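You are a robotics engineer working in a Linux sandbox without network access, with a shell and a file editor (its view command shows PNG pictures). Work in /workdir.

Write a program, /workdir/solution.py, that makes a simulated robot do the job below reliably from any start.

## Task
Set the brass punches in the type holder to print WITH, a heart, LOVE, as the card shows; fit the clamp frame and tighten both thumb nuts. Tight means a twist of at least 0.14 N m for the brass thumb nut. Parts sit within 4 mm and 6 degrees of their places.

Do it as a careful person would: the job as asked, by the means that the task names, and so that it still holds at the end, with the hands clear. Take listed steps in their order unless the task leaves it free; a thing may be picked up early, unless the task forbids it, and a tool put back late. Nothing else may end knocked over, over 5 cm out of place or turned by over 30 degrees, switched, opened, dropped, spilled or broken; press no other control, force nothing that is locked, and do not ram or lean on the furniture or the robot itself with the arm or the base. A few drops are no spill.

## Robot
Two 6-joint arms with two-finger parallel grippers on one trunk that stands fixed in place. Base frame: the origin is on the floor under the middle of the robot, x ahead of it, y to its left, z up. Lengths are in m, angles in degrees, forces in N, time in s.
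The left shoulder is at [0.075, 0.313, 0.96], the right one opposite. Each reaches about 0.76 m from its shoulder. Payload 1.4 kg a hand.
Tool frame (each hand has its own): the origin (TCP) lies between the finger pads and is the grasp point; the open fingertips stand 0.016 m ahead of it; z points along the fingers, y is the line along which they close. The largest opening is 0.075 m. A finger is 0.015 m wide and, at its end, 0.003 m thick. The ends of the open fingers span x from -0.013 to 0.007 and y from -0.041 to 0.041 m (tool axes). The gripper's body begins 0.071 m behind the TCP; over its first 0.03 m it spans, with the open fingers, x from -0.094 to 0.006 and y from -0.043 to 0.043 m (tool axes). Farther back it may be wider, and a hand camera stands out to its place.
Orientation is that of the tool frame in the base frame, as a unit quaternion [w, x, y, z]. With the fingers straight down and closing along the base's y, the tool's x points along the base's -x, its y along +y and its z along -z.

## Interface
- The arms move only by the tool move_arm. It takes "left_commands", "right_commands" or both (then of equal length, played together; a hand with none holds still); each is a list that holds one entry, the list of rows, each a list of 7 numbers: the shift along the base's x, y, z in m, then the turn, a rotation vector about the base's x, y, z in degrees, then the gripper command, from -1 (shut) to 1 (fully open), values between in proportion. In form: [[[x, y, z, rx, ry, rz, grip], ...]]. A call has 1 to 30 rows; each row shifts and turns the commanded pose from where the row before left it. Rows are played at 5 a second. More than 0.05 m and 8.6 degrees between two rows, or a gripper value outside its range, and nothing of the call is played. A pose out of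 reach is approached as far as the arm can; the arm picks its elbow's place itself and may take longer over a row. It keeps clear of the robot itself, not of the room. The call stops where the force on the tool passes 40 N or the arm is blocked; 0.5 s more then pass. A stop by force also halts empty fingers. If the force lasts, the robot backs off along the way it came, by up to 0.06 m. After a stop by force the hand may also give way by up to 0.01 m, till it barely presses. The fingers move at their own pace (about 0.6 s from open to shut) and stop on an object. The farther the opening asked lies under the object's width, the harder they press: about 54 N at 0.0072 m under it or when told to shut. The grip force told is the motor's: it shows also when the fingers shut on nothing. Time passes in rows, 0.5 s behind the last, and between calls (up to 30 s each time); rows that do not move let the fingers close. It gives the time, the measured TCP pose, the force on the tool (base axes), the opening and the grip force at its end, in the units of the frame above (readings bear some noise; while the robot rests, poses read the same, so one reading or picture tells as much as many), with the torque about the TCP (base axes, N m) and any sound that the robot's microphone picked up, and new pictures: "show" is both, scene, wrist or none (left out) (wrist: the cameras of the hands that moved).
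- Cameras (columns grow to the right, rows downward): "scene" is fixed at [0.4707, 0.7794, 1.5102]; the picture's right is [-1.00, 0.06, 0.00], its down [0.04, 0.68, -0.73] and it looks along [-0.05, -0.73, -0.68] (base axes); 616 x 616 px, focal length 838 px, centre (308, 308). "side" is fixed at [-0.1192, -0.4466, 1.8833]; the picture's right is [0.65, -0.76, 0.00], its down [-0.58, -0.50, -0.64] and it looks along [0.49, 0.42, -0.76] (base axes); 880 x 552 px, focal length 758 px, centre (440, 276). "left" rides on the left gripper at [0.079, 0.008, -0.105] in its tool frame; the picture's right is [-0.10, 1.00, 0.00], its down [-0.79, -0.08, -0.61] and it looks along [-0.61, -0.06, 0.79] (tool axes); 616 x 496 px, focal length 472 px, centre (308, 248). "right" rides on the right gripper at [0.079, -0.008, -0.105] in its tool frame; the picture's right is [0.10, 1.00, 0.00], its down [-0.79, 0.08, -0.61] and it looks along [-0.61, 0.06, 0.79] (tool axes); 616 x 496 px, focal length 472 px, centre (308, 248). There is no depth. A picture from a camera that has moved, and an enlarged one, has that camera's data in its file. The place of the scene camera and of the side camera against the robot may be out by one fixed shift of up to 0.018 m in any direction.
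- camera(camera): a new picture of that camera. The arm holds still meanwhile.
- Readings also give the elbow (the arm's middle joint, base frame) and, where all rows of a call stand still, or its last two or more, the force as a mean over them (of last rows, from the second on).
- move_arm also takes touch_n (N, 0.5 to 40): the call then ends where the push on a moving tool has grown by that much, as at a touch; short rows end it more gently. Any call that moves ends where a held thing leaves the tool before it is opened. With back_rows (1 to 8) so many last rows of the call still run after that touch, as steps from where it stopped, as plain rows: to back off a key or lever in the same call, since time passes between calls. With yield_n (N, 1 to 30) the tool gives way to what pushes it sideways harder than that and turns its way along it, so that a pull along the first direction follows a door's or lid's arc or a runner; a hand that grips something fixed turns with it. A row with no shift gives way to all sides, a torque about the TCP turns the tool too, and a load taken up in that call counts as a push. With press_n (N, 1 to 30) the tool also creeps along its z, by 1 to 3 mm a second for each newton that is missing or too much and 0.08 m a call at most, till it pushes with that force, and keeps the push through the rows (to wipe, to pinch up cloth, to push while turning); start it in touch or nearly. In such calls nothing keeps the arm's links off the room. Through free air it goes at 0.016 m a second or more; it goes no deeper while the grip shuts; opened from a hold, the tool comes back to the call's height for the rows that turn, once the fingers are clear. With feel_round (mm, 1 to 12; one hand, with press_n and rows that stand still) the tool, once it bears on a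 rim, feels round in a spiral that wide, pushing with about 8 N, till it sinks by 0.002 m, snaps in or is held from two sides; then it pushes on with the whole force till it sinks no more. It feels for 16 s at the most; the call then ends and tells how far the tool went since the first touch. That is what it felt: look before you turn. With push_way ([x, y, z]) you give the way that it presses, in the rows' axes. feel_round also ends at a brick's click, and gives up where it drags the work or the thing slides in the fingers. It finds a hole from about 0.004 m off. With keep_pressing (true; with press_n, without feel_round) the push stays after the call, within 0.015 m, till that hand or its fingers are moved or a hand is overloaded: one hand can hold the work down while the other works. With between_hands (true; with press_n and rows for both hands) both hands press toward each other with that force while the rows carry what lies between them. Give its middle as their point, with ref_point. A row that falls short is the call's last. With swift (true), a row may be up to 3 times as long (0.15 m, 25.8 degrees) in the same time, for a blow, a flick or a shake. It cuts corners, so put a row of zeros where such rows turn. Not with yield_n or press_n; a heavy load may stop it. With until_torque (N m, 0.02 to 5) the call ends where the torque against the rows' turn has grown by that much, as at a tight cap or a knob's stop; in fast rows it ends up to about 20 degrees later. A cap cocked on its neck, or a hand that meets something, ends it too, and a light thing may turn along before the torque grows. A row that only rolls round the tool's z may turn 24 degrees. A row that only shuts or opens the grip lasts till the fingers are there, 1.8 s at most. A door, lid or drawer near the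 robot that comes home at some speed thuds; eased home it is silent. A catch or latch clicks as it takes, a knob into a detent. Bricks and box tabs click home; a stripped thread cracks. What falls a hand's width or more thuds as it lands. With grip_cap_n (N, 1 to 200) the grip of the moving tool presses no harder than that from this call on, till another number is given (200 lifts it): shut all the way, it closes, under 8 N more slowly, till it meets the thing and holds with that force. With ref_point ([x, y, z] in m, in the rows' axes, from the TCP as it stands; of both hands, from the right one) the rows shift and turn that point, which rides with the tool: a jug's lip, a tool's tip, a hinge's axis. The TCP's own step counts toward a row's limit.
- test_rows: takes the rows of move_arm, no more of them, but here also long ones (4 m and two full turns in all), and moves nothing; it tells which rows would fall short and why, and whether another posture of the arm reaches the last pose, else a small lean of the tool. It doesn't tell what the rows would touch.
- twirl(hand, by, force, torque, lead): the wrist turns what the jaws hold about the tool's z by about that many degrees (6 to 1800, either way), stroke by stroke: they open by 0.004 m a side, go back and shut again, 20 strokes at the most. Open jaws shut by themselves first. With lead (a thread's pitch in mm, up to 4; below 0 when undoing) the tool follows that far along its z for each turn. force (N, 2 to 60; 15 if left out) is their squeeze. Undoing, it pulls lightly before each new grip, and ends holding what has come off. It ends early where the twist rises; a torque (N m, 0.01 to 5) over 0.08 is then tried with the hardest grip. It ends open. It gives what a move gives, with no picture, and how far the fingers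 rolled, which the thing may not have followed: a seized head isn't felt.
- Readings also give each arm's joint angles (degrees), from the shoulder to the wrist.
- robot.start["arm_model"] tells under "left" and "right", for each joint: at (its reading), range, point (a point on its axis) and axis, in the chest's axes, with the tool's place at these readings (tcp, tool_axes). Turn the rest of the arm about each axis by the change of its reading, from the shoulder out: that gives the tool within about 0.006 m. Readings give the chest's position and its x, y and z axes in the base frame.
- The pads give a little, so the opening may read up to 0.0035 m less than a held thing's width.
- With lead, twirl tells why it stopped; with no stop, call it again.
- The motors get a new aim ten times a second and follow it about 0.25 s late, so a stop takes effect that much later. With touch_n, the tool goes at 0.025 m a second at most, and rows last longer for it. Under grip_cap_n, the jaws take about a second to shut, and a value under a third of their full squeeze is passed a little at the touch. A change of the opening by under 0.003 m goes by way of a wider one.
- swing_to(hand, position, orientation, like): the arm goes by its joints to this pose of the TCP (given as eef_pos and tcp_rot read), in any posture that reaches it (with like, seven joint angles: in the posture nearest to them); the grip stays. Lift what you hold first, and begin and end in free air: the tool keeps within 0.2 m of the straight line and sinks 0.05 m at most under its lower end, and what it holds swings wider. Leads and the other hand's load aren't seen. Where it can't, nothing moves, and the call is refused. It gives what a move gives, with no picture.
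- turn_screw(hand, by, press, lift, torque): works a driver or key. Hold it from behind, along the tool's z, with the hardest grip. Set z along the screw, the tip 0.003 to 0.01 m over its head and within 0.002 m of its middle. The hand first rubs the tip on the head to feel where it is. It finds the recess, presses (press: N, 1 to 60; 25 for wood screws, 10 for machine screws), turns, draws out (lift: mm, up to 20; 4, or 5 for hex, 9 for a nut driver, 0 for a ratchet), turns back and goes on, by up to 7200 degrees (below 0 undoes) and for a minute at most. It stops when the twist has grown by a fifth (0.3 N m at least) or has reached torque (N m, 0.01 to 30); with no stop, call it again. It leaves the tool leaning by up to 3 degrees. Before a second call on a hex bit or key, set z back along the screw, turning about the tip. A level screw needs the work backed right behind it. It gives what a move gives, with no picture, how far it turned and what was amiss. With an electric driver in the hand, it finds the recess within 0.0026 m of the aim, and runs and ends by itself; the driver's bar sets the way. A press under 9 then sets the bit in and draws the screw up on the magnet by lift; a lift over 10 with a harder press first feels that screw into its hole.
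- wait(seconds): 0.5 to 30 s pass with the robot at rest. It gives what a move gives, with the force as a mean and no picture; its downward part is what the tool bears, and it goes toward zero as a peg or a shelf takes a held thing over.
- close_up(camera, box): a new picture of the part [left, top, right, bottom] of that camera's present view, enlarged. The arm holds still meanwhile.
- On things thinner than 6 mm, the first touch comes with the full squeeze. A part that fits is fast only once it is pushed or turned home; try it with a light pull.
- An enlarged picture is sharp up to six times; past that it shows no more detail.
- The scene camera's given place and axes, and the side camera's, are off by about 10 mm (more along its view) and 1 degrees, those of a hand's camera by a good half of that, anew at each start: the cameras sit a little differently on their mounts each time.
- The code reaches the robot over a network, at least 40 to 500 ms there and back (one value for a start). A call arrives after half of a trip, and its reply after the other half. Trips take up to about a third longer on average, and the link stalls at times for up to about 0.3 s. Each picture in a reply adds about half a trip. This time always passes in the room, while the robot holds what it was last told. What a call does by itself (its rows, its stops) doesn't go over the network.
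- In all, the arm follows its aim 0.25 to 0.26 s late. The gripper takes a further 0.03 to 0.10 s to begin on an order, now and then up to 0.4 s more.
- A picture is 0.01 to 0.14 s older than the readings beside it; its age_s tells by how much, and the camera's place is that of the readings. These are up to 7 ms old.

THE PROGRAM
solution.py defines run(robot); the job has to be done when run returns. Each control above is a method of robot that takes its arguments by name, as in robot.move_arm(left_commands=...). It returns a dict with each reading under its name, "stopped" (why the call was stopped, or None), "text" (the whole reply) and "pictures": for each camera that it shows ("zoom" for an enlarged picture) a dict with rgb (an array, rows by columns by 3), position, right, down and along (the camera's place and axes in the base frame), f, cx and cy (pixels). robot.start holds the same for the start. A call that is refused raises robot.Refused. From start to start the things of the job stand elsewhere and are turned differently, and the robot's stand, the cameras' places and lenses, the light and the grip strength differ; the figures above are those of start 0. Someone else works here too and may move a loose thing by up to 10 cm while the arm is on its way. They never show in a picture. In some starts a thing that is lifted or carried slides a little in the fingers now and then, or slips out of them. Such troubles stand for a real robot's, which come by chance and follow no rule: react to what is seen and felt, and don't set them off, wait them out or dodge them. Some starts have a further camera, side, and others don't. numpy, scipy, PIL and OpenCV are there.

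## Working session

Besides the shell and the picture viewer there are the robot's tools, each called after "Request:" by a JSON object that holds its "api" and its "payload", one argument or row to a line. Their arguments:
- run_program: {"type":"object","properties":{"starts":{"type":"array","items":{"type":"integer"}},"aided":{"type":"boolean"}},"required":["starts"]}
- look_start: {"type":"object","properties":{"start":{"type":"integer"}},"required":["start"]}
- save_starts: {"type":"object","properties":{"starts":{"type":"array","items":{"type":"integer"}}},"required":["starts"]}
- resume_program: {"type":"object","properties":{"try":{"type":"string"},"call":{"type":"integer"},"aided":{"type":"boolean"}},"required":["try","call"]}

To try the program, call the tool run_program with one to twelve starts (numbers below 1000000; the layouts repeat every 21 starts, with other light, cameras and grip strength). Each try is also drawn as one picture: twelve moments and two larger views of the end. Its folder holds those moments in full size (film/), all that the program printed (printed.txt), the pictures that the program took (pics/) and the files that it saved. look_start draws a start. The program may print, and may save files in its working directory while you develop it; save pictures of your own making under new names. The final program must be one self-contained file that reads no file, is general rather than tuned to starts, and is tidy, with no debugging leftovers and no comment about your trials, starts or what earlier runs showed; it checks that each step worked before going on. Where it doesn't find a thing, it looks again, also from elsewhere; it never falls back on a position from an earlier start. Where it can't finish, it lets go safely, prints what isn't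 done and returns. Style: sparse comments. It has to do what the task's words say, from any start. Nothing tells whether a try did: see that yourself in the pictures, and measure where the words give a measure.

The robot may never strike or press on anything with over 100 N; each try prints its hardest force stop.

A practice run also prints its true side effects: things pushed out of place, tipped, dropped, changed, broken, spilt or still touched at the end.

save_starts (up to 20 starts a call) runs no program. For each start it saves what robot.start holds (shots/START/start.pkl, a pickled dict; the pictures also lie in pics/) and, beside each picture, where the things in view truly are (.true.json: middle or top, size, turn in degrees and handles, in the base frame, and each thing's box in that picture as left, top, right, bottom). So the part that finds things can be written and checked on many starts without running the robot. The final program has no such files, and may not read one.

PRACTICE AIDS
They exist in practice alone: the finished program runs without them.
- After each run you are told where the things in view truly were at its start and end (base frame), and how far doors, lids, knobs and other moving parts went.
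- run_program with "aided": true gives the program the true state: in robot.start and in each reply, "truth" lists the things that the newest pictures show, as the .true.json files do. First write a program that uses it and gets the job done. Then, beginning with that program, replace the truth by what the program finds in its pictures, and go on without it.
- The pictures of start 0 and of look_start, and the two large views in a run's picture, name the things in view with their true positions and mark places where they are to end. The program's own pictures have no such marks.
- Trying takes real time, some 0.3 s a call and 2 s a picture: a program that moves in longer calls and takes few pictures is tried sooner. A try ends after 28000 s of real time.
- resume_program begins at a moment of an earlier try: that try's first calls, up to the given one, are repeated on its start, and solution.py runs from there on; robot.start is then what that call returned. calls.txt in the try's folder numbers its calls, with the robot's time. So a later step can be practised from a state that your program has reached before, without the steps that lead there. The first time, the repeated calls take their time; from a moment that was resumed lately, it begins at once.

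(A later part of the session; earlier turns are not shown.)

View /workdir/v/m.png

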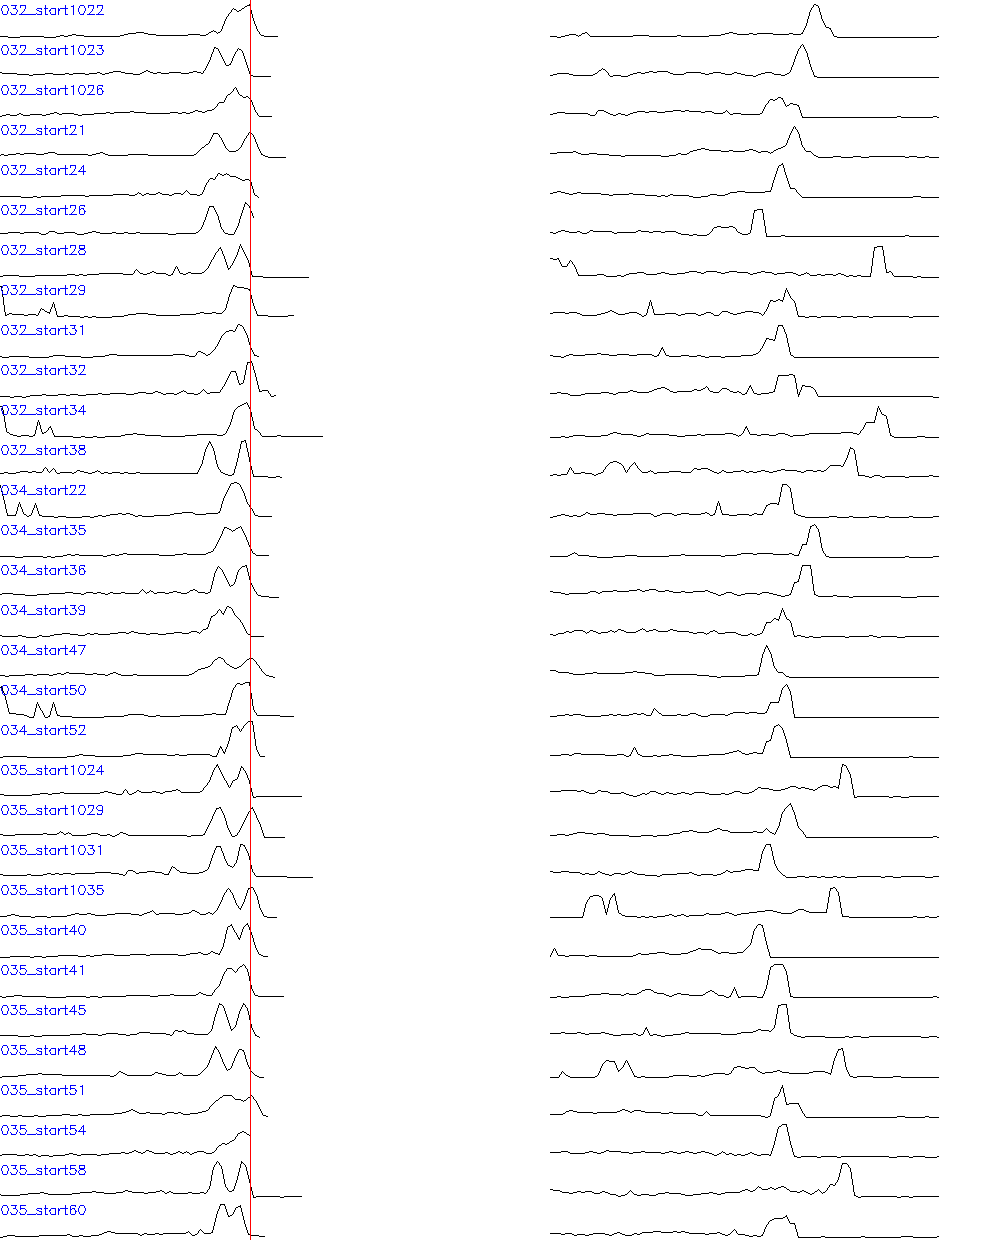

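```bash
cd /workdir && sed -n 126,321p src/c_view.py; grep -n "NUT" src/b_shapes.py; cat dev/p1.py | head -40; cat dev/nut1.py
```

```text
    tint = sample(blur(getattr(view, guesses[0][0].colour), softness), uv) - 0.5
    image = np.float32(np.dstack([blur(field * valid, 0.7), tint]) * valid)
    cells = lambda P: (view.on_plane(view.project(P), centre[2]) - centre)[:, :2] / cell + half
    results = []
    for shape, T in guesses:
        eye = apply(inv(T), view.eye)
        P, pieces, _ = shape.edges(eye, letter=False)
        at = cells(apply(T, P))
        d = cells(apply(T, P + pieces)) - at
        template = np.zeros((2 * half + 1,) * 2 + (3,), np.float32)
        u, v = np.clip(at.round().astype(int), 0, 2 * half).T
        across = np.c_[d[:, 1] ** 2 - d[:, 0] ** 2, -2 * d[:, 0] * d[:, 1], 0 * u]
        np.add.at(template, (v, u), across / (norm(d, axis=1)[:, None] + 1e-9))
        template[..., 2] = shape.coat(eye, lambda P: cells(apply(T, P)), template.shape[:2]) * cell / shape.grain
        match = cv2.matchTemplate(image, template, cv2.TM_CCORR)
        _, score, _, (u, v) = cv2.minMaxLoc(match)
        results.append((score * cell, shape, shift((u - free) * cell, (v - free) * cell) @ T))
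    return sorted(results, key=lambda r: -r[0])


def nearest_edges(view, uv, across, pale_left, reach):
    """For each point, the offset in pixels to the likeliest edge across it, and how clear that edge is."""
    steps = np.arange(-reach - 2, reach + 3)
    along = across[:, ::-1] * [-1, 1]
    profile = sum(sample(view.lab, uv[:, None] + steps[:, None] * across[:, None] + k * along[:, None])
                  for k in (-1.5, 0, 1.5)) / 3
    change = (profile[:, 2:] - profile[:, :-2]) / 2
    size = norm(change, axis=2) * ~(pale_left[:, None] & (change[..., 0] < 0))
    before, peak, after = size[:, :-2], size[:, 1:-1], size[:, 2:]
    merit = (peak >= before) * (peak > after) * peak / (peak + 2.5) * np.exp(-(steps[2:-2] / (0.85 * reach)) ** 2)
    best = np.arange(len(uv)), merit.argmax(1)
    a, b, c = before[best], peak[best], after[best]
    offset = steps[2:-2][best[1]] + np.clip(0.5 * (a - c) / np.minimum(a - 2 * b + c, -1e-6), -0.5, 0.5)
    return offset, (merit[best] > 0) * b * b / (b * b + 1.5 ** 2)


FREE = np.repeat([0.05, 0.6], 3)


class Fit(Thing):
    """A shape fitted to the edges in a view, with the measures of how well it fits."""

    def __init__(self, view, shape, T, reach=0.002, but=None, letter=True, freedom=FREE, axes=np.eye(3)):
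        super().__init__(shape, T)
        self.support = self.length = self.share = self.tint = self.letter = self.score = 0.0
        scale = view.scale(self.middle)
        first = max(4.0, reach * scale)
        tether = np.kron(np.eye(2), axes) / freedom
        prior, trust = tether @ tether.T, shape.trust / (0.7 + 900 / scale) ** 2
        damping = np.diag(trust * np.repeat([1e4, 30], 3))
        for pixels in np.geomspace(first, 3, 3 + int(np.log2(first))).round().astype(int):
            P, pieces, pale_left = shape.edges(apply(inv(self.T), view.eye), letter)
            seen = view.shows(apply(self.T, P), but)
            if seen.sum() < 15:
                return
            P, pieces, pale_left = P[seen], pieces[seen], pale_left[seen]
            uv = view.project(apply(self.T, P))
            d = view.project(apply(self.T, P + pieces)) - uv
            across = unit(d[:, ::-1] * [1, -1])
            offset, clear = nearest_edges(view, uv, across, pale_left, pixels)
            aim = uv + offset[:, None] * across
            for _ in range(3):
                points = apply(self.T, P)
                miss = ((aim - view.project(points)) * across).sum(1)
                c = (points - view.eye) @ view.camera[:3, :3]
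                pull = np.c_[across, -(across * c[:, :2]).sum(1) / c[:, 2]] * view.f / c[:, 2:] @ view.camera[:3, :3].T
                J = np.c_[pull, np.cross(points - place(self.T), pull)]
                weight = trust * clear / (1 + (miss / max(0.7, 0.2 * pixels)) ** 2) ** 2
                normal = J.T @ (J * weight[:, None])
                force = J.T @ (weight * miss) + prior @ between(self.T, T)
                self.T = nudged(self.T, np.linalg.solve(normal + prior + damping, force))
        hit, lengths = clear * (abs(miss) < 1 + shape.rough * scale), norm(d, axis=1) / scale
        self.length, self.share = hit @ lengths, seen.mean()
        self.support = self.length / lengths.sum()
        self.score = (hit - 0.35) @ lengths
        sight = self.middle - view.eye
        depth = np.r_[sight * min(0.015, 0.0008 * norm(sight) / shape.radius), 0, 0, 0]
        self.covariance = inv(normal + np.diag([1e2] * 3 + [4] * 3)) + np.outer(depth, depth)
        if shape.colour:
            self.weigh_colour(view, but, letter)

    def weigh_colour(self, view, but, letter):
        eye = apply(inv(self.T), view.eye)
        if letter and self.shape.faces(eye):
            self.letter = read_letter(view, self, but)[0]
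        coat = self.shape.coat(eye, lambda P: view.project(apply(self.T, P)), view.mask.shape) * view.mask
        agreement = coat * (getattr(view, self.shape.colour) - 0.5)
        self.tint = 0.5 + min([agreement[part].mean() for part in (coat > 0, coat < 0) if part.any()], default=-0.5)
        self.score += agreement.sum() / view.scale(self.middle) ** 2 / self.shape.grain + 0.15 * self.letter ** 3


def read_letter(view, thing, but=None, slack=(0, 0)):
    """Correlation of a punch's face, as seen, with its letter, and the pose within the slack that gives it."""
    cell, shape = 3e-4, thing.shape
    half = A([width_of(shape) / 2 / cell - 1, 0.0082 / cell]).astype(int)
    face = lambda a, b: np.dstack(np.meshgrid(np.arange(-a, a + 1) * cell, np.arange(-b, b + 1) * cell, 0.024))
    seen = np.float32(sample(view.light, view.project(apply(thing.T, face(*half + slack)))))
    P = face(*half)
    letter = np.zeros(P.shape[:2], np.float32)
    cv2.fillPoly(letter, [np.int32(16 * (g * MM / cell + half)) for g in shape.glyph], 1, shift=4)
    sight = P - apply(inv(thing.T), view.eye)
    use = (abs((P - sight * 0.002 / sight[..., 2:])[..., :2]) < (half + [0, 2]) * cell).all(-1) | (letter > 0)
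    use &= view.shows(apply(thing.T, P.reshape(-1, 3)), but).reshape(use.shape)
    if use.mean() < 0.4:
        return 0.0, thing.T
    letter = blur(letter, max(1.0, 1 / (cell * view.scale(thing.middle))))
    match = cv2.matchTemplate(seen, letter, cv2.TM_CCOEFF_NORMED, mask=np.float32(use))
    _, best, _, at = cv2.minMaxLoc(np.nan_to_num(match, posinf=0))
    return best, thing.T @ shift(*(A(at) - slack) * cell)


def by_letter(view, shape, T, but):
    return [read_letter(view, Thing(shape, T), but, (14, 8))[1]] if shape.faces(apply(inv(T), view.eye)) else []


def resting(shape, R, at):
    """The shape, so turned, with its lowest corner on the table and its middle over a place."""
    return pose([*(at - R @ shape.middle)[:2], TABLE - (shape.corners @ R.T)[:, 2].min()], R)


def punch_guesses(at, tilts, turns):
    return [(PUNCHES[k], resting(PUNCHES[k], rot(yaw * Z) @ rot(t), at))
            for k in "ILTHNW" for t in tilts for yaw in range(0, turns, 10)]


def best_of(fits):
    return max(fits, key=lambda f: f.score)


def polished(view, fit, but=None):
    if fit.letter < 0.7 or fit.support > 0.8:
        return fit
    rocked = [fit.T @ shift(z=0.024) @ turn(axis, 9) @ shift(z=-0.024) for axis in (X, -X, Y, -Y)]
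    return best_of([fit] + [Fit(view, fit.shape, T, but=but) for T in rocked])


def name_punch(view, fit):
    """Tries the letters, and so the widths, on a fitted punch."""
    if fit.shape.faces(apply(inv(fit.T), view.eye)):
        options = [(*read_letter(view, Thing(shape, fit.T @ turn(Z, flip)), slack=(14, 5)), shape)
                   for shape in PUNCHES.values() for flip in (0, 180)]
    else:
        options = [(-abs(width_of(shape) - width_of(fit.shape)), fit.T, shape) for shape in PUNCHES.values()]
    options.sort(key=lambda o: -o[0])
    return polished(view, best_of(Fit(view, shape, T, 0.0012) for _, T, shape in options[:5]))


def believable(fit):
    return (fit.letter > 0.85 and fit.support > 0.45) or (fit.support > 0.62 and fit.tint > 0.7 and fit.share > 0.6)


def find_nut(view, at, radius):
    """A nut that lies flat or, if that shows clearly better, stands on edge."""
    on_edge = [rot(yaw * Z) @ rot(90 * X) for yaw in range(0, 360, 15)]
    lying, standing = (Fit(view, *search(view, [(NUT, resting(NUT, R, at)) for R in turns], at, radius, MM)[0][1:])
                       for turns in ([np.eye(3)], on_edge))
    standing = best_of([standing, Fit(view, NUT, standing.T @ about(0.0065 * Z, turn(X, 180)))])
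    return standing if standing.support > 0.75 and standing.score > lying.score else lying


def recognise(view, at, radius=0.02):
    """The nut or punch that shows best near a place."""
    best = find_nut(view, at, radius)
    stages = (([0 * X], 180), ([90 * Y, 104 * X, 32 * X, 32 * Y], 360),
              ([23 * (X + Y), 23 * (X - Y), 60 * X, 60 * Y, 180 * X], 360))
    for tilts, turns in stages:
        if believable(best) and best.support > 0.62 and (best.shape is NUT or best.letter > 0.88 or tilt(best.T) > 75):
            break
        found = search(view, punch_guesses(at, tilts, turns), at, radius, MM)[:14]
        fits = sorted((Fit(view, shape, T, letter=False) for _, shape, T in found), key=lambda f: -f.score)
        best = best_of([best] + [name_punch(view, fit) for fit in fits[:2]])
    return best


def refit(view, shape, poses, radius, but, freedom):
    """The best fit of a shape within a radius of some poses that share a place."""
    cell = np.clip(radius / 40, MM, 3 * MM)
    found = search(view, [(shape, T) for T in poses], apply(poses[0], shape.middle), radius, cell)
    starts = [pose(view.eye + (place(T) - view.eye) * k, T[:3, :3]) for _, _, T in found[:2 + 2 * (radius > 0.05)]
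              for k in ((0.97, 1, 1.03) if freedom[2] > 0.007 and shape.radius > 0.05 else (1,))]
    starts += poses[:1] + by_letter(view, shape, poses[0], but)
    return best_of(Fit(view, shape, T, 2 * cell, but, freedom=freedom) for T in starts)


def find_fingers(view, opening):
    """Fits the dark fingertips in a view whose camera is given in the tool's frame."""
    shape = gripper(opening)
    P, pieces = shape.dots
    across = unit(np.cross(P - view.eye, pieces)) * np.sign(P[:, 1:2]) * 0.0012
    offsets = grid(*[np.arange(-0.0165, 0.017, 0.0015)] * 3)
    shade = blur(np.sqrt(view.light), 1.5)
    outside, inside = (sample(shade, view.project(offsets[:, None] + (P + k * across)[::2])) for k in (1, -1))
    best = offsets[(outside - inside).mean(1).argmax()]
    return Fit(view, shape, pose(best), freedom=np.repeat([0.05, 0.008], 3))


141:POCKET_FLOOR, HOLDER_TOP, FRAME_SEAT, NUT_SEAT, STUD_TOP = 9.8, 15.4, 15.8, 19.8, 29.5
169:        solids += walls(113, 22, 70.5, 10.2, FRAME_SEAT, NUT_SEAT)
170:        lines += [rim(113, 22, NUT_SEAT), rim(70.5, 10.2, NUT_SEAT)]
186:NUT = Shape([drum(0, 6.5, 0, 11), drum(0, 10.9, 2, 11)],
"offline planner test on the true layouts"
import sys; sys.path[:0]=['/workdir/dev']
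from dv import *
KEY={'type holder':HOLDER,'clamp frame':FRAME,'brass thumb nut':NUT,'type board':BOARD,'setting card':CARD,'heart punch':PUNCHES['heart']}
KEY.update({'letter %s punch'%k.lower():v for k,v in PUNCHES.items()})
def layout(s,seed=0):
    rng=np.random.default_rng(seed+s); L={}
    for f in [f for q in (s,) for f in glob.glob('/workdir/shots/%d/pics/*.true.json'%q)]:
        for t in json.load(open(f))['things']: L[next((k for k in L if k[0]==t['name'] and (k[0]!='brass thumb nut' or norm(A(k[1])-t['centre'])<.02)),(t['name'],tuple(t['centre'])))]=t
    class R: start=pickle.load(open('/workdir/shots/%d/start.pkl'%s,'rb'))
    w=World(R)
    for t in L.values():
        sh=KEY.get(t['name'])
        if not sh: continue
        c=A(t['centre']); yaw=t['yaw']
        if sh in (HOLDER,FRAME): yaw=yaw%180-180
        R_=rot(yaw*Z)
        if t['tilt']>20: R_=rot(rng.uniform(0,360)*Z)@rot(t['tilt']*(X if t['tilt']>95 else Y))
        T=grounded(sh,pose(c-R_@sh.middle,R_),max(TABLE,t['foot_top_z'][0]))
        th=Thing(sh,T); th.named=t['tilt']<60; w.map.put(th,T)
        if sh is FRAME: w.rest=Thing(REST,T@shift(z=-.012))
    n=w.get(PUNCHES['N']); b=w.get(BOARD)
    if not b and n: w.map.put(Thing(BOARD,None),flat(n.T[0,3],n.T[1,3]+.019,90))
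    b=w.get(BOARD)
    if not b: w.map.put(Thing(BOARD,None),flat(w.get(HOLDER).T[0,3]-.06,w.get(HOLDER).T[1,3]+.22,90)); b=w.get(BOARD)
    bx,by=b.T[:2,3]
    for k,d in (('N',(0,-.019)),('F',(.062,-.02)),('A',(.06,.055))):
        if not w.get(PUNCHES[k]): th=Thing(PUNCHES[k],None); th.named=True; w.map.put(th,flat(bx+d[0],by+d[1],90,.768))
    for t in w.things:
        if small(t) and tilt(t.T)>20:
            c=t.middle; Ts=[about(c,turn(Z,a))@t.T for a in rng.uniform(0,360,40)]
            r=[w.room(apply(T,t.shape.dots[0]),[t]).min() for T in Ts]
            t.T=Ts[int(np.argmax(np.minimum(r,0.0005)))]
    if not w.get(CARD): w.map.put(Thing(CARD,None),flat(bx+.06,by-.44,-90))
    cx,cy=np.meshgrid(*(CORNER[k]+CELL*np.arange(CELLS[1-k]) for k in (0,1)))
    w.to_edge=np.clip(np.minimum(cx-(bx-.135),cy-(by-.55)),0,1); w.to_clutter=np.clip(bx+.15-cx,0,1)
    return w
def gs(p,t): 
    T=t.T@p.grasp.pick; return '%s%.0f°%s'%(p.arm.side[0],180-tilt(T),'' if abs(p.grasp.pick-p.grasp.hold).max()<1e-6 else 's%.0f'%norm(rotvec(p.grasp.pick@inv(p.grasp.hold))))
def do_shuttle(pl,t,out):
import sys,re; sys.path[:0]=['/workdir/dev']
from ov import *
run=sys.argv[1]; ims=[]; at=A([float(x) for x in sys.argv[2].split(',')]+[.772])
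S=pickle.load(open('/workdir/runs/%s/snap.pkl'%run,'rb'))
for k in range(int(sys.argv[3]),int(sys.argv[4])):
    if k not in S: continue
    v=load(run,k)
    if not v.inside(at,40) or v.scale(at)<2200: continue
    v.things=[t for t in v.things if norm(t.middle-at)>.02]
    f=recognise(v,at); 
    flip=Fit(v,NUT,about(f.middle,turn(Z,180))@f.T)
    print(k,v.name,'%.0f'%v.scale(at),NAME[f.shape],(f.middle*1e3).round(),'tilt %.0f'%tilt(f.T),'ax %.0f'%heading(f.T[:3,2]),'sup %.2f tint %.2f sh %.2f sc %.3f flip %.3f'%(f.support,f.tint,f.share,f.score,flip.score),believable(f))
    u=v.project(f.middle).astype(int); h=int(.022*v.scale(at)); im=paint(v,[f],2); im=np.pad(im,((400,400),(400,400),(0,0)))[2*(u[1]-h)+400:2*(u[1]+h)+400,2*(u[0]-h)+400:2*(u[0]+h)+400]; ims.append(cv2.resize(im,(300,300)))
    if len(ims)>=10: break
sheet(ims,5)
```

```bash
cd /workdir && sed -n 20,216p src/b_shapes.py; cat dev/p5.py; sed -n 40,80p dev/p1.py
```

```text
def uprights(a, b, low, high):
    return slab(a, b, low, high).reshape(4, 2, 3)


def block(a, b, low, high):
    return np.r_[rim(a, b, low), rim(a, b, high), uprights(a, b, low, high)]


def circle(x, radius, z, count=16):
    angles = np.arange(count) * 2 * np.pi / count
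    return np.c_[x + radius * np.cos(angles), radius * np.sin(angles), np.full(count, z)]


def drum(x, radius, low, high):
    return np.r_[circle(x, radius, low, 10), circle(x, radius, high, 10)]


def dotted(lines, step):
    """Points along the lines, each with the piece of line that it stands for."""
    counts = np.maximum(1, (norm(lines[:, 1] - lines[:, 0], axis=1) / step).round().astype(int))
    pieces = np.repeat((lines[:, 1] - lines[:, 0]) / counts[:, None], counts, 0)
    along = np.concatenate([np.arange(n) + 0.5 for n in counts])
    return (np.repeat(lines[:, 0], counts, 0) + along[:, None] * pieces) * MM, pieces * MM


class Shape:
    """Convex solids and their looks: edges, drums (x, radius, low, high), and patches that have or lack a colour."""

    def __init__(self, solids, lines=(), step=1.0, drums=(), colour=None, patches=None, glyph=None, rough=0.05,
                 trust=0.3, kind=None):
        self.kind, self.solids = kind or self, [np.asarray(s, float) * MM for s in solids]
        self.corners = np.concatenate(self.solids)
        self.middle = (self.corners.min(0) + self.corners.max(0)) / 2
        self.radius = norm(self.corners - self.middle, axis=1).max()
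        self.grain, self.trust = min(self.radius / 3, 0.012), trust
        faces = [np.unique(ConvexHull(s).equations.round(6), axis=0) for s in self.solids]
        self.hull = ConvexHull(self.corners).equations
        self.planes = A([np.resize(f, (max(map(len, faces)), 4)) for f in faces])
        self.drums, self.colour, self.glyph, self.rough = drums, colour, glyph, rough * MM
        self.patches = [(np.asarray(p) * MM, sign) for p, sign in patches or [(s, 1) for s in solids]]
        if len(lines):
            self.dots = dotted(np.concatenate(lines), step)
        if glyph:
            self.glyph_dots = dotted(np.concatenate([loop(np.c_[g, np.full(len(g), 24)]) for g in glyph]), step)

    def distance(self, P):
        return (P @ self.planes[..., :3].reshape(-1, 3).T + self.planes[..., 3].ravel()).reshape(
            P.shape[:-1] + self.planes.shape[:2]).max(-1).min(-1)

    def hides(self, P, eye, margin=-1e-4):
        at_point = self.planes[..., :3] @ P.T + self.planes[..., 3:] - margin
        slope = (self.planes[..., :3] @ eye + self.planes[..., 3] - margin)[..., None] - at_point
        cross = -at_point / np.where(abs(slope) < 1e-9, 1e-9, slope)
        enter, leave = np.where(slope < 0, cross, 0).max(1), np.where(slope < 0, 1, cross).min(1)
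        return (enter < leave).any(0)

    def faces(self, eye):
        return self.glyph is not None and unit(eye - 0.024 * Z)[2] > 0.3

    def coat(self, eye, pixels, size):
        image = np.zeros(size, np.float32)
        for points, sign in self.patches + ([(self.solids[1][1::2], 0)] if self.faces(eye) else []):
            hull = cv2.convexHull((np.clip(pixels(points), -2e3, 2e3) * 8).astype(np.int32))
            cv2.fillConvexPoly(image, hull, sign, shift=3)
        return image

    def edges(self, eye, letter=True):
        """Edge points in sight of the eye, their pieces, and whether the pale side is known to be on their left."""
        parts = [self.dots]
        for x, radius, low, high in self.drums:
            angles = np.radians(heading(eye - x * MM * X) + np.linspace(-90, 90, 9))
            foot = np.c_[x + radius * np.cos(angles), radius * np.sin(angles), np.full(9, low)]
            parts.append(dotted(path(np.r_[foot[:1] + (high - low) * Z, foot, foot[-1:] + (high - low) * Z]), 1.0))
        plain = sum(len(p) for p, _ in parts)
        if letter and self.faces(eye):
            parts.append(self.glyph_dots)
        P, pieces = map(np.concatenate, zip(*parts))
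        seen = ~self.hides(P, eye)
        return P[seen], pieces[seen], (np.arange(len(P)) >= plain)[seen]


def width_of(shape):
    return np.ptp(shape.corners[:, 0])


def outline_of(text, mirrored=False):
    points = A(text.split(), float).reshape(-1, 2) / 10
    return np.r_[points, (points * [-1, 1])[points[:, 0] > 0][::-1]] if mirrored else points


def punch(width, outer, *holes):
    a = width / 2
    glyph = [g if (cv2.contourArea(np.float32(g), True) > 0) == (g is outer) else g[::-1] for g in (outer, *holes)]
    shoulder = path([(-a, 9, 6), (-a, 13, 6), (a, 13, 6), (a, 9, 6), (-a, 9, 6)])
    return Shape([slab(a, 13, 0, 6), slab(a, 9, 0, 22)],
                 [rim(a, 13, 0), uprights(a, 13, 0, 6), shoulder, shoulder * [1, -1, 1], uprights(a, 9, 6, 22),
                  rim(a, 9, 22)], colour="brass", glyph=glyph)


PUNCHES = {
    "W": punch(21.5, outline_of("0 44 11 44 40 -31 66 57 59 57 59 71 104 71 104 57 90 57 52 -71 29 -71 0 6", True)),
    "I": punch(9, outline_of("32 71 32 57 12 57 12 -57 32 -57 32 -71", True)),
    "T": punch(14, outline_of("61 71 61 32 45 32 45 49 12 49 12 -57 30 -57 30 -71", True)),
    "H": punch(16.5, outline_of("39 11 39 57 28 57 28 71 74 71 74 57 63 57 63 -57 74 -57 74 -71 28 -71 28 -57 "
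                                "39 -57 39 -11", True)),
    "heart": punch(15.8, outline_of("0 40 12 53 33 60 52 53 63 39 66 24 58 2 13 -41 0 -60", True)),
    "L": punch(12, outline_of("54 71 54 57 44 57 44 -57 54 -57 54 -71 -51 -71 -51 -32 -35 -32 -35 -49 19 -49 "
                              "19 57 8 57 8 71")),
    "O": punch(17.5, circle(0, 1, 0, 24)[:, :2] * [7.5, 7.2], circle(0, 1, 0, 24)[:, :2] * [4.9, 5.1]),
    "V": punch(15, outline_of("0 -34 31 57 26 57 26 71 71 71 71 57 57 57 12 -71", True)),
    "E": punch(13, outline_of("24 -11 -30 -11 -30 11 24 11 24 49 -40 49 -40 32 -56 32 -56 71 59 71 59 57 48 57 "
                              "48 -57 59 -57 59 -71 -56 -71 -56 -32 -40 -32 -40 -49 24 -49")),
    "F": punch(11.3, outline_of("13 -11 -21 -11 -21 11 13 11 13 49 -32 49 -32 32 -48 32 -48 71 48 71 48 57 37 57 "
                                "37 -57 48 -57 48 -71 2 -71 2 -57 13 -57")),
    "A": punch(18, outline_of("10 71 72 -57 87 -57 87 -71 44 -71 44 -57 47 -57 36 -35", True),
               outline_of("0 43 26 -13", True)),
    "N": punch(19.5, outline_of("-90 71 -44 71 -44 57 -56 57 -56 -41 52 71 77 71 77 -57 90 -57 90 -71 44 -71 44 -57 "
                                "56 -57 56 41 -52 -71 -77 -71 -77 57 -90 57")),
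}
ROW = ["W", "I", "T", "H", "heart", "L", "O", "V", "E"]
STUD, POCKET_END, POCKET_SIDE = 100.2, 68.5, 13.35
POCKET_FLOOR, HOLDER_TOP, FRAME_SEAT, NUT_SEAT, STUD_TOP = 9.8, 15.4, 15.8, 19.8, 29.5
WIDTHS = A([width_of(PUNCHES[name]) for name in ROW])
PACKED = POCKET_END * MM - WIDTHS.cumsum() + WIDTHS / 2


def walls(a, b, inner_a, inner_b, low, high):
    return [grid(x, y, [low, high]) for s in (-1, 1)
            for x, y in (([-a, a], [s * inner_b, s * b]), ([s * inner_a, s * a], [-b, b]))]


def on_card(a, low, high, side=-1):
    return A([(x, side * 42.5 * (1 - t) + 8.2 * t, 109 * t) for x, t in ((-a, low), (a, low), (a, high), (-a, high))])


def holder_shape(row=(), clamped=False, kind=None):
    """The holder: empty, with a row of letters, or also with the frame on."""
    solids = [slab(113, 24, 0, POCKET_FLOOR), *walls(113, 24, POCKET_END, POCKET_SIDE, 0, HOLDER_TOP),
              *[drum(x, 3, 0, STUD_TOP) for x in (-STUD, STUD)]]
    lines = [block(113, 24, 0, HOLDER_TOP), *[loop(circle(x, 1.9, STUD_TOP, 10)) for x in (-STUD, STUD)]]
    lines += [loop(np.c_[g, np.full(len(g), 24)] + [x / MM, 0, POCKET_FLOOR])
              for name, x in zip(row, PACKED) for g in PUNCHES[name].glyph]
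    patches = [(slab(123, 36, 0, HOLDER_TOP), -1), (slab(113, 24, 0, HOLDER_TOP), 1)]
    if row:
        solids += [slab(67, 13, 0, POCKET_FLOOR + 6), slab(67, 9, 0, POCKET_FLOOR + 22)]
        patches.append((slab(69, 13, HOLDER_TOP, POCKET_FLOOR + 24), 0))
    else:
        lines.append(block(POCKET_END, POCKET_SIDE, POCKET_FLOOR, HOLDER_TOP))
    if clamped:
        solids += walls(113, 22, 70.5, 10.2, FRAME_SEAT, NUT_SEAT)
        lines += [rim(113, 22, NUT_SEAT), rim(70.5, 10.2, NUT_SEAT)]
        patches = [(slab(123, 36, 0, HOLDER_TOP), -1), (slab(113, 24, 0, STUD_TOP + 5), 0)]
    drums = [(x, 3, HOLDER_TOP, STUD_TOP - 1.4) for x in (-STUD, STUD)]
    return Shape(solids, lines, 1.5, drums, "steel", patches, rough=0.25 if row else 0.05, trust=0.03, kind=kind)


HOLDER = holder_shape()
SET_HOLDER, CLAMPED_HOLDER = holder_shape(ROW, False, HOLDER), holder_shape(ROW, True, HOLDER)
FRAME_BODY = walls(113, 22, 70.5, 10.2, 0, 4)
FRAME_LINES = [block(113, 22, 0, 4), block(70.5, 10.2, 0, 4), *[loop(circle(x, 3.7, 4)) for x in (-STUD, STUD)]]
FRAME = Shape(FRAME_BODY, FRAME_LINES, 1.5, (), "wood", [(slab(113, 22, 4, 4), -1), (slab(70, 10, 4, 4), 1)],
              trust=0.03)
STRAY_FRAME = Shape(FRAME_BODY, FRAME_LINES, 1.5, (), "wood", [(slab(113, 22, 4, 4), -1), (slab(72, 12, 4, 4), 0)],
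                    trust=0.03, kind=FRAME)
FULL_ROW = Shape([slab(69, 13, HOLDER_TOP, POCKET_FLOOR + 6), slab(69, 9, HOLDER_TOP, POCKET_FLOOR + 24)])
REST = Shape([slab(90, 24, 0, 3.5), *[slab(7, 24, 0, 12) + x * X for x in (-74, 74)]])
NUT = Shape([drum(0, 6.5, 0, 11), drum(0, 10.9, 2, 11)],
            [loop(circle(0, radius, z, 32)) for radius, z in ((10.82, 11), (3.2, 11), (10.82, 2), (6.5, 0), (3.2, 0))],
            1.0, [(0, 10.82, 2, 11)], "brass", rough=0.25, trust=0.1)
BOARD = Shape([slab(82, 90, 0, 11)], [block(82, 90, 0, 11)], 3.0,
              colour="wood", patches=[(slab(97, 105, 0, 11), -1), (slab(82, 90, 0, 11), 1)])
CARD_PANELS = [on_card(75, 0, 1), on_card(68, 0.125, 0.347), on_card(68, 0.382, 0.526), on_card(41, 0.19, 0.278)]
CARD = Shape([np.r_[on_card(75, 0, 1), on_card(75, 0, 1, 1)]],
             [loop(panel) for panel in CARD_PANELS], 2.0, (), "plain", list(zip(CARD_PANELS, (1, 0, -1, -1))),
             rough=0.5, trust=0.01)
FINGER = [(16, -4.5, 2.9), (-12, -31, 7.9), (-49, -76, 25), (-64, -90, 25)]


@functools.lru_cache(None)
def gripper(opening):
    """The hand at an opening in mm; its edges are the outline of the fingertips."""
    half, solids, lines, skin = opening / 2, [], [], []
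    for side in (A([1, 1, 1]), A([1, -1, 1])):
        cuts = A([grid([x, 6], [half, half + thick], [z]) for z, x, thick in FINGER]) * side
        solids += [np.r_[a, b] for a, b in zip(cuts, cuts[1:])]
        lines += [path(A(p) * side) for p in ([(6, half + 7.7, -11), (6, half + 2.9, 15.3)],
                                              [(5.5, half, 16), (-4.5, half, 16), (-21, half, -2.3)])]
        for a, b, count, step in zip(cuts, cuts[1:], (8, 4, 2), (4.0, 10.0, 16.0)):
            skin += [dotted(loop(c[[0, 1, 3, 2]]), step)[0] for c in np.linspace(a, b, count)]
        skin.append(cuts[0] * MM)
    body, camera = grid([-94, 8], [-43, 43], [-61, -170]), grid([62, 96], [-24, 24], [-87, -125])
    skin += [MM * grid(*np.linspace(box[0], box[-1], 5).T) for box in (body, camera)]
    shape = Shape(solids + [np.maximum(body, -100)], lines, 0.7)
    shape.skin = np.concatenate(skin)
    return shape


import sys; sys.path[:0]=['/workdir/dev']
from p2 import *
for s in map(int,sys.argv[1:]):
    w=layout(s); pl=Planner(w); rng=np.random.default_rng(s); pl.choose_bench()
    for t in list(w.map.things):
        if t.shape.glyph and NAME[t.shape] in ROW: w.map.remove(t)
    loose,m=pl.in_the_way(pl.bench.T[None])
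    for t,k in zip(loose,m[0]):
        if k: w.map.remove(t)
    w.holder.T=pl.bench.T; t=next((t for t in w.map.things if t.shape is NUT),None)
    for n in range(3*bool(t)):
        while True:
            p=place(pl.bench.T)+[rng.uniform(-.03,.12),rng.uniform(-.15,.15),0]
            t.T=grounded(NUT,pose(p)@turn(Z,rng.uniform(0,360))@turn(X,90)@turn(Z,rng.uniform(0,360)))
            if w.room(apply(t.T,NUT.dots[0]),[t]).min()>0 and w.lookup(w.to_edge,p)>.01: break
        out=[]; t0=time.time(); res='LOOP'
        for _ in range(5):
            P=pl.holds(w.arms['right'],t,fitting_grasps(NUT)) if tilt(t.T)<14 else []
            if P and P[0].cost<1: res='ok'; break
            if not do_shuttle(pl,t,out): res='NONE'; break
        print(s,mm(p[:2]).round(),res,*out,'%.1fs'%(time.time()-t0),flush=True)
def do_shuttle(pl,t,out):
    p=pl.shuttle(t)
    if not p and tilt(t.T)>20:
        q=pl.nudge(t)
        if q:
            out.append('push'+gs(q,t)+'@%.0f'%heading(place(q.release))); t.T=pose(.8*place(q.release))@about(t.middle,turn(Z,np.random.uniform(-30,30)))@t.T; return True
    if not p: out.append('NONE'); return False
    out.append(gs(p,t)+'(%.1f)'%p.cost); T=p.release
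    if tilt(T)<45: T=flat(*T[:2,3],heading(T[:3,0])); t.named=True
    elif tilt(T)>100: T=grounded(t.shape,flat(*T[:2,3],heading(T[:3,0]))@turn(X,104*np.sign(T[2,1])))
    t.T=T; return True
if __name__=='__main__':
  for s in map(int,sys.argv[1:]):
    w=layout(s)
    if not w: print(s,'no board'); continue
    pl=Planner(w); t0=time.time(); out=[]
    try: c=pl.choose_bench()
    except Exception as e: print(s,'BENCH',repr(e)); continue
    h=w.get(HOLDER); B=pl.bench.T
    out.append('b(%.2f %.2f) bench %.3f %.3f %.0f c%.1f'%(*w.get(BOARD).T[:2,3],*B[:2,3],heading(B[:3,0]),c))
    loose,m=pl.in_the_way(B[None])
    for t,k in zip(loose,m[0]):
        if k: out.append('clear '+NAME[t.shape]); do_shuttle(pl,t,out)
    if B is not h.T and norm(B-h.T)>1e-5:
        p=pl.transfer(h,B); out.append('HOLDER '+(gs(p,h)+' w%.0f'%(p.grasp.width*1e3) if p else 'NONE')); h.T=B
    todo=[t for k in ROW for t in w.things if t.shape is PUNCHES[k]]+[t for t in w.things if t.shape is NUT]
    for t in todo:
        out.append('|'+NAME[t.shape]+('' if tilt(t.T)<20 else '/%.0f'%tilt(t.T)))
        for k in range(4):
            if (t.named or t.shape is NUT) and tilt(t.T)<15 and pl.holds(w.arms['right'],t,fitting_grasps(t.shape)): w.map.remove(t); break
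            if not do_shuttle(pl,t,out): break
        else: out.append('STUCK')
    f=w.get(FRAME); p=pl.transfer(f,B@shift(z=.026)); out.append('FRAME '+(gs(p,f)+'(%.1f)'%p.cost if p else 'NONE'))
    print(s,len(todo),' '.join(out),'%.0fs'%(time.time()-t0),flush=True)
```

```bash
cd /workdir && cat src/d_map.py
```

```text
# ---------------------------------------------------------------- where the hands and the things truly are

def gravity(points, axes, tool):
    """Rough torque of the arm's own weight on each joint; its sign also decides on which side a gear's play lies."""
    middles = np.r_[(points[:4] + points[1:5]) / 2, [points[4], points[4] + 0.09 * tool[:3, 2]]]
    weights = A([0, 12, 10, 4, 4, 6.0])
    torque = A([np.cross(weights[j:] @ (middles[j:] - points[j]), -Z) @ axes[j] for j in range(6)])
    return torque + 0.2 * np.tanh(torque / 0.03)


OFFSET, SAG, PLAY, TIP_SHIFT, CAMERA_TURN, FOOT, STRETCH = np.split(np.arange(32), [6, 12, 18, 21, 24, 30])
BACKLASH, JITTER = A([0.125, 0.04, 0.01, 0.015, 0.04, 0.02]), np.radians([0.1, 0.07, 0.07, 0.1, 0.12, 0.12])


class Map:
    """A Kalman filter over the errors of the arms and of the scene camera, and over the poses of the things."""
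    FIRST, ERRORS = {"left": 0, "right": 32, "scene": 64}, 70

    def __init__(self):
        mean, spread = np.zeros((2, 32))
        mean[SAG], mean[STRETCH], mean[FOOT] = A([0, 0.8, 0, 6, 6, 0]) * MM, 2 * MM, [0, 0, 0, 0, -0.008, 0]
        spread[OFFSET], spread[SAG] = np.radians([1, 0.6, 0.6, 2.5, 2.5, 2.5]), A([0, 0.5, 0.8, 2.5, 2.5, 0]) * MM
        spread[PLAY], spread[TIP_SHIFT], spread[CAMERA_TURN], spread[STRETCH] = JITTER, 0.8 * MM, 0.005, 2 * MM
        spread[FOOT] = [0.009, 0.009, 0.005, 0.012, 0.012, 0]
        self.P = np.diag(np.r_[spread, spread, np.repeat([0.015, 0.017], 3)] ** 2)
        self.errors, self.things = np.r_[mean, mean, np.zeros(6)], []
        self.slack = {side: np.zeros(6) for side in SHOULDER}

    def of(self, camera):
        return self.errors[self.FIRST[camera]:][:32]

    def slot(self, thing):
        return self.ERRORS + 6 * self.things.index(thing) + np.arange(6)

    def tool(self, side, read, slack=None):
        """The true pose of a hand for its reading."""
        e, q = self.of(side), joints(side, read)
        points, axes, nominal = chain(side, q)
        q += np.degrees(e[OFFSET] + e[SAG] * gravity(points, axes, nominal) + e[PLAY])
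        bent = pose(e[STRETCH] @ unit(points[2:4] - points[1:3])) @ chain(
            side, q + (self.slack[side] if slack is None else slack))[2]
        return about(SHOULDER[side], nudged(np.eye(4), e[FOOT])) @ bent @ inv(nominal) @ read @ shift(*e[TIP_SHIFT])

    def reach(self, side, T):
        """Degrees left to the nearest joint limit; below zero the pose is out of reach."""
        e = self.of(side)
        q = joints(side, about(SHOULDER[side], nudged(np.eye(4), -e[FOOT])) @ T) - np.degrees(e[OFFSET])
        before_trunk = INWARD + np.sign(SHOULDER[side][1]) * q[..., 0]
        return np.minimum(np.minimum(q - JOINT_LOW, JOINT_HIGH - q).min(-1), before_trunk)

    def reading_for(self, side, T, now):
        """The reading at which a hand will truly be at a pose, once the gears have taken up their backlash."""
        read, slack = T, self.slack[side]
        for k in range(4):
            if k == 3:
                slack = np.clip(slack - 8 * (joints(side, read) - joints(side, now)), -BACKLASH, BACKLASH)
            read = read @ inv(self.tool(side, read, slack)) @ T
        return read

    def moved(self, side, turns):
        self.slack[side] = np.clip(self.slack[side] - turns, -BACKLASH, BACKLASH)
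        keep, k = np.exp(-0.05 - abs(turns).max() / 12), self.FIRST[side] + PLAY
        self.errors[k] *= keep
        self.P[k] *= keep
        self.P[:, k] *= keep
        self.P[k, k] += (1 - keep ** 2) * JITTER ** 2

    def gradient(self, view, thing, known=True):
        """How the errors would show in the thing's pose, as the view gives it."""
        H, p, first = np.zeros((6, len(self.P))), place(thing.T), self.FIRST[view.name]
        screws = lambda points, axes: np.c_[np.cross(axes, p - points), axes].T
        slides = np.eye(6, 3)
        if view.name == "scene":
            H[:, first:first + 6] = np.c_[slides, screws(view.eye, np.eye(3))]
        else:
            points, axes, tool = chain(view.name, joints(view.name, view.hand.T))
            S = screws(points, axes)
            H[:, first:first + 32] = np.c_[
                S, S * gravity(points, axes, tool), S, slides @ tool[:3, :3], screws(place(tool), tool[:3, :3].T),
                slides, screws(points[0], np.eye(3)), slides @ unit(points[2:4] - points[1:3]).T]
        if known:
            H[:, self.slot(thing)] = -np.eye(6)
        return H

    def freedom(self, view, T, level):
        """How far a large thing may seem off its pose in a view."""
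        H = self.gradient(view, Thing(None, T), known=False)
        rise, lean = (0.0007, 0.005) if level else (0.012, 0.1)
        return np.sqrt(np.diag(H @ self.P @ H.T)) + [0.05, 0.05, rise, lean, lean, 0.2]

    def doubt(self, view, thing):
        H = self.gradient(view, thing)[:3]
        return np.sqrt(np.trace(H @ self.P @ H.T))

    def update(self, H, miss, noise, gate=np.inf):
        S = H @ self.P @ H.T + noise
        if miss @ np.linalg.solve(S, miss) > gate:
            return False
        K = np.linalg.solve(S, H @ self.P).T
        step, keep = K @ miss, np.eye(len(self.P)) - K @ H
        self.P = keep @ self.P @ keep.T + K @ noise @ K.T
        self.errors += step[:self.ERRORS]
        for thing, twist in zip(self.things, step[self.ERRORS:].reshape(-1, 6)):
            thing.T = nudged(thing.T, twist)
        return True

    def remove(self, thing):
        if thing in self.things:
            self.P = np.delete(np.delete(self.P, self.slot(thing), 0), self.slot(thing), 1)
            self.things.remove(thing)

    def put(self, thing, T, spread=0.003):
        self.remove(thing)
        thing.T = T
        self.things.append(thing)
        self.P = np.pad(self.P, (0, 6))
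        self.loosen(thing, np.repeat([spread, 20 * spread], 3))

    def loosen(self, thing, spread):
        self.P[self.slot(thing), self.slot(thing)] += np.square(spread)

    def observe(self, view, thing, fit):
        if not (thing in self.things and self.update(self.gradient(view, thing), between(fit.T, thing.T),
                                                     fit.covariance, 25)):
            self.put(thing, fit.T, 0.05)
            self.update(self.gradient(view, thing), np.zeros(6), fit.covariance)

    def settle(self, thing, floor, gate=14):
        """Uses that the thing lies on one of its faces at that height, if so it seems."""
        faces = thing.shape.hull
        face = faces[(faces[:, :3] @ thing.T[2, :3]).argmin()]
        down = thing.T[:3, :3] @ face[:3]
        H = np.zeros((3, len(self.P)))
        H[:, self.slot(thing)[2:5]] = np.eye(3)
        miss = np.r_[floor - face[3] - thing.T[2, 3], np.cross(down, -Z)[:2]]
        return self.update(H, miss, np.diag([3e-4, 4e-3, 4e-3]) ** 2, gate)
```

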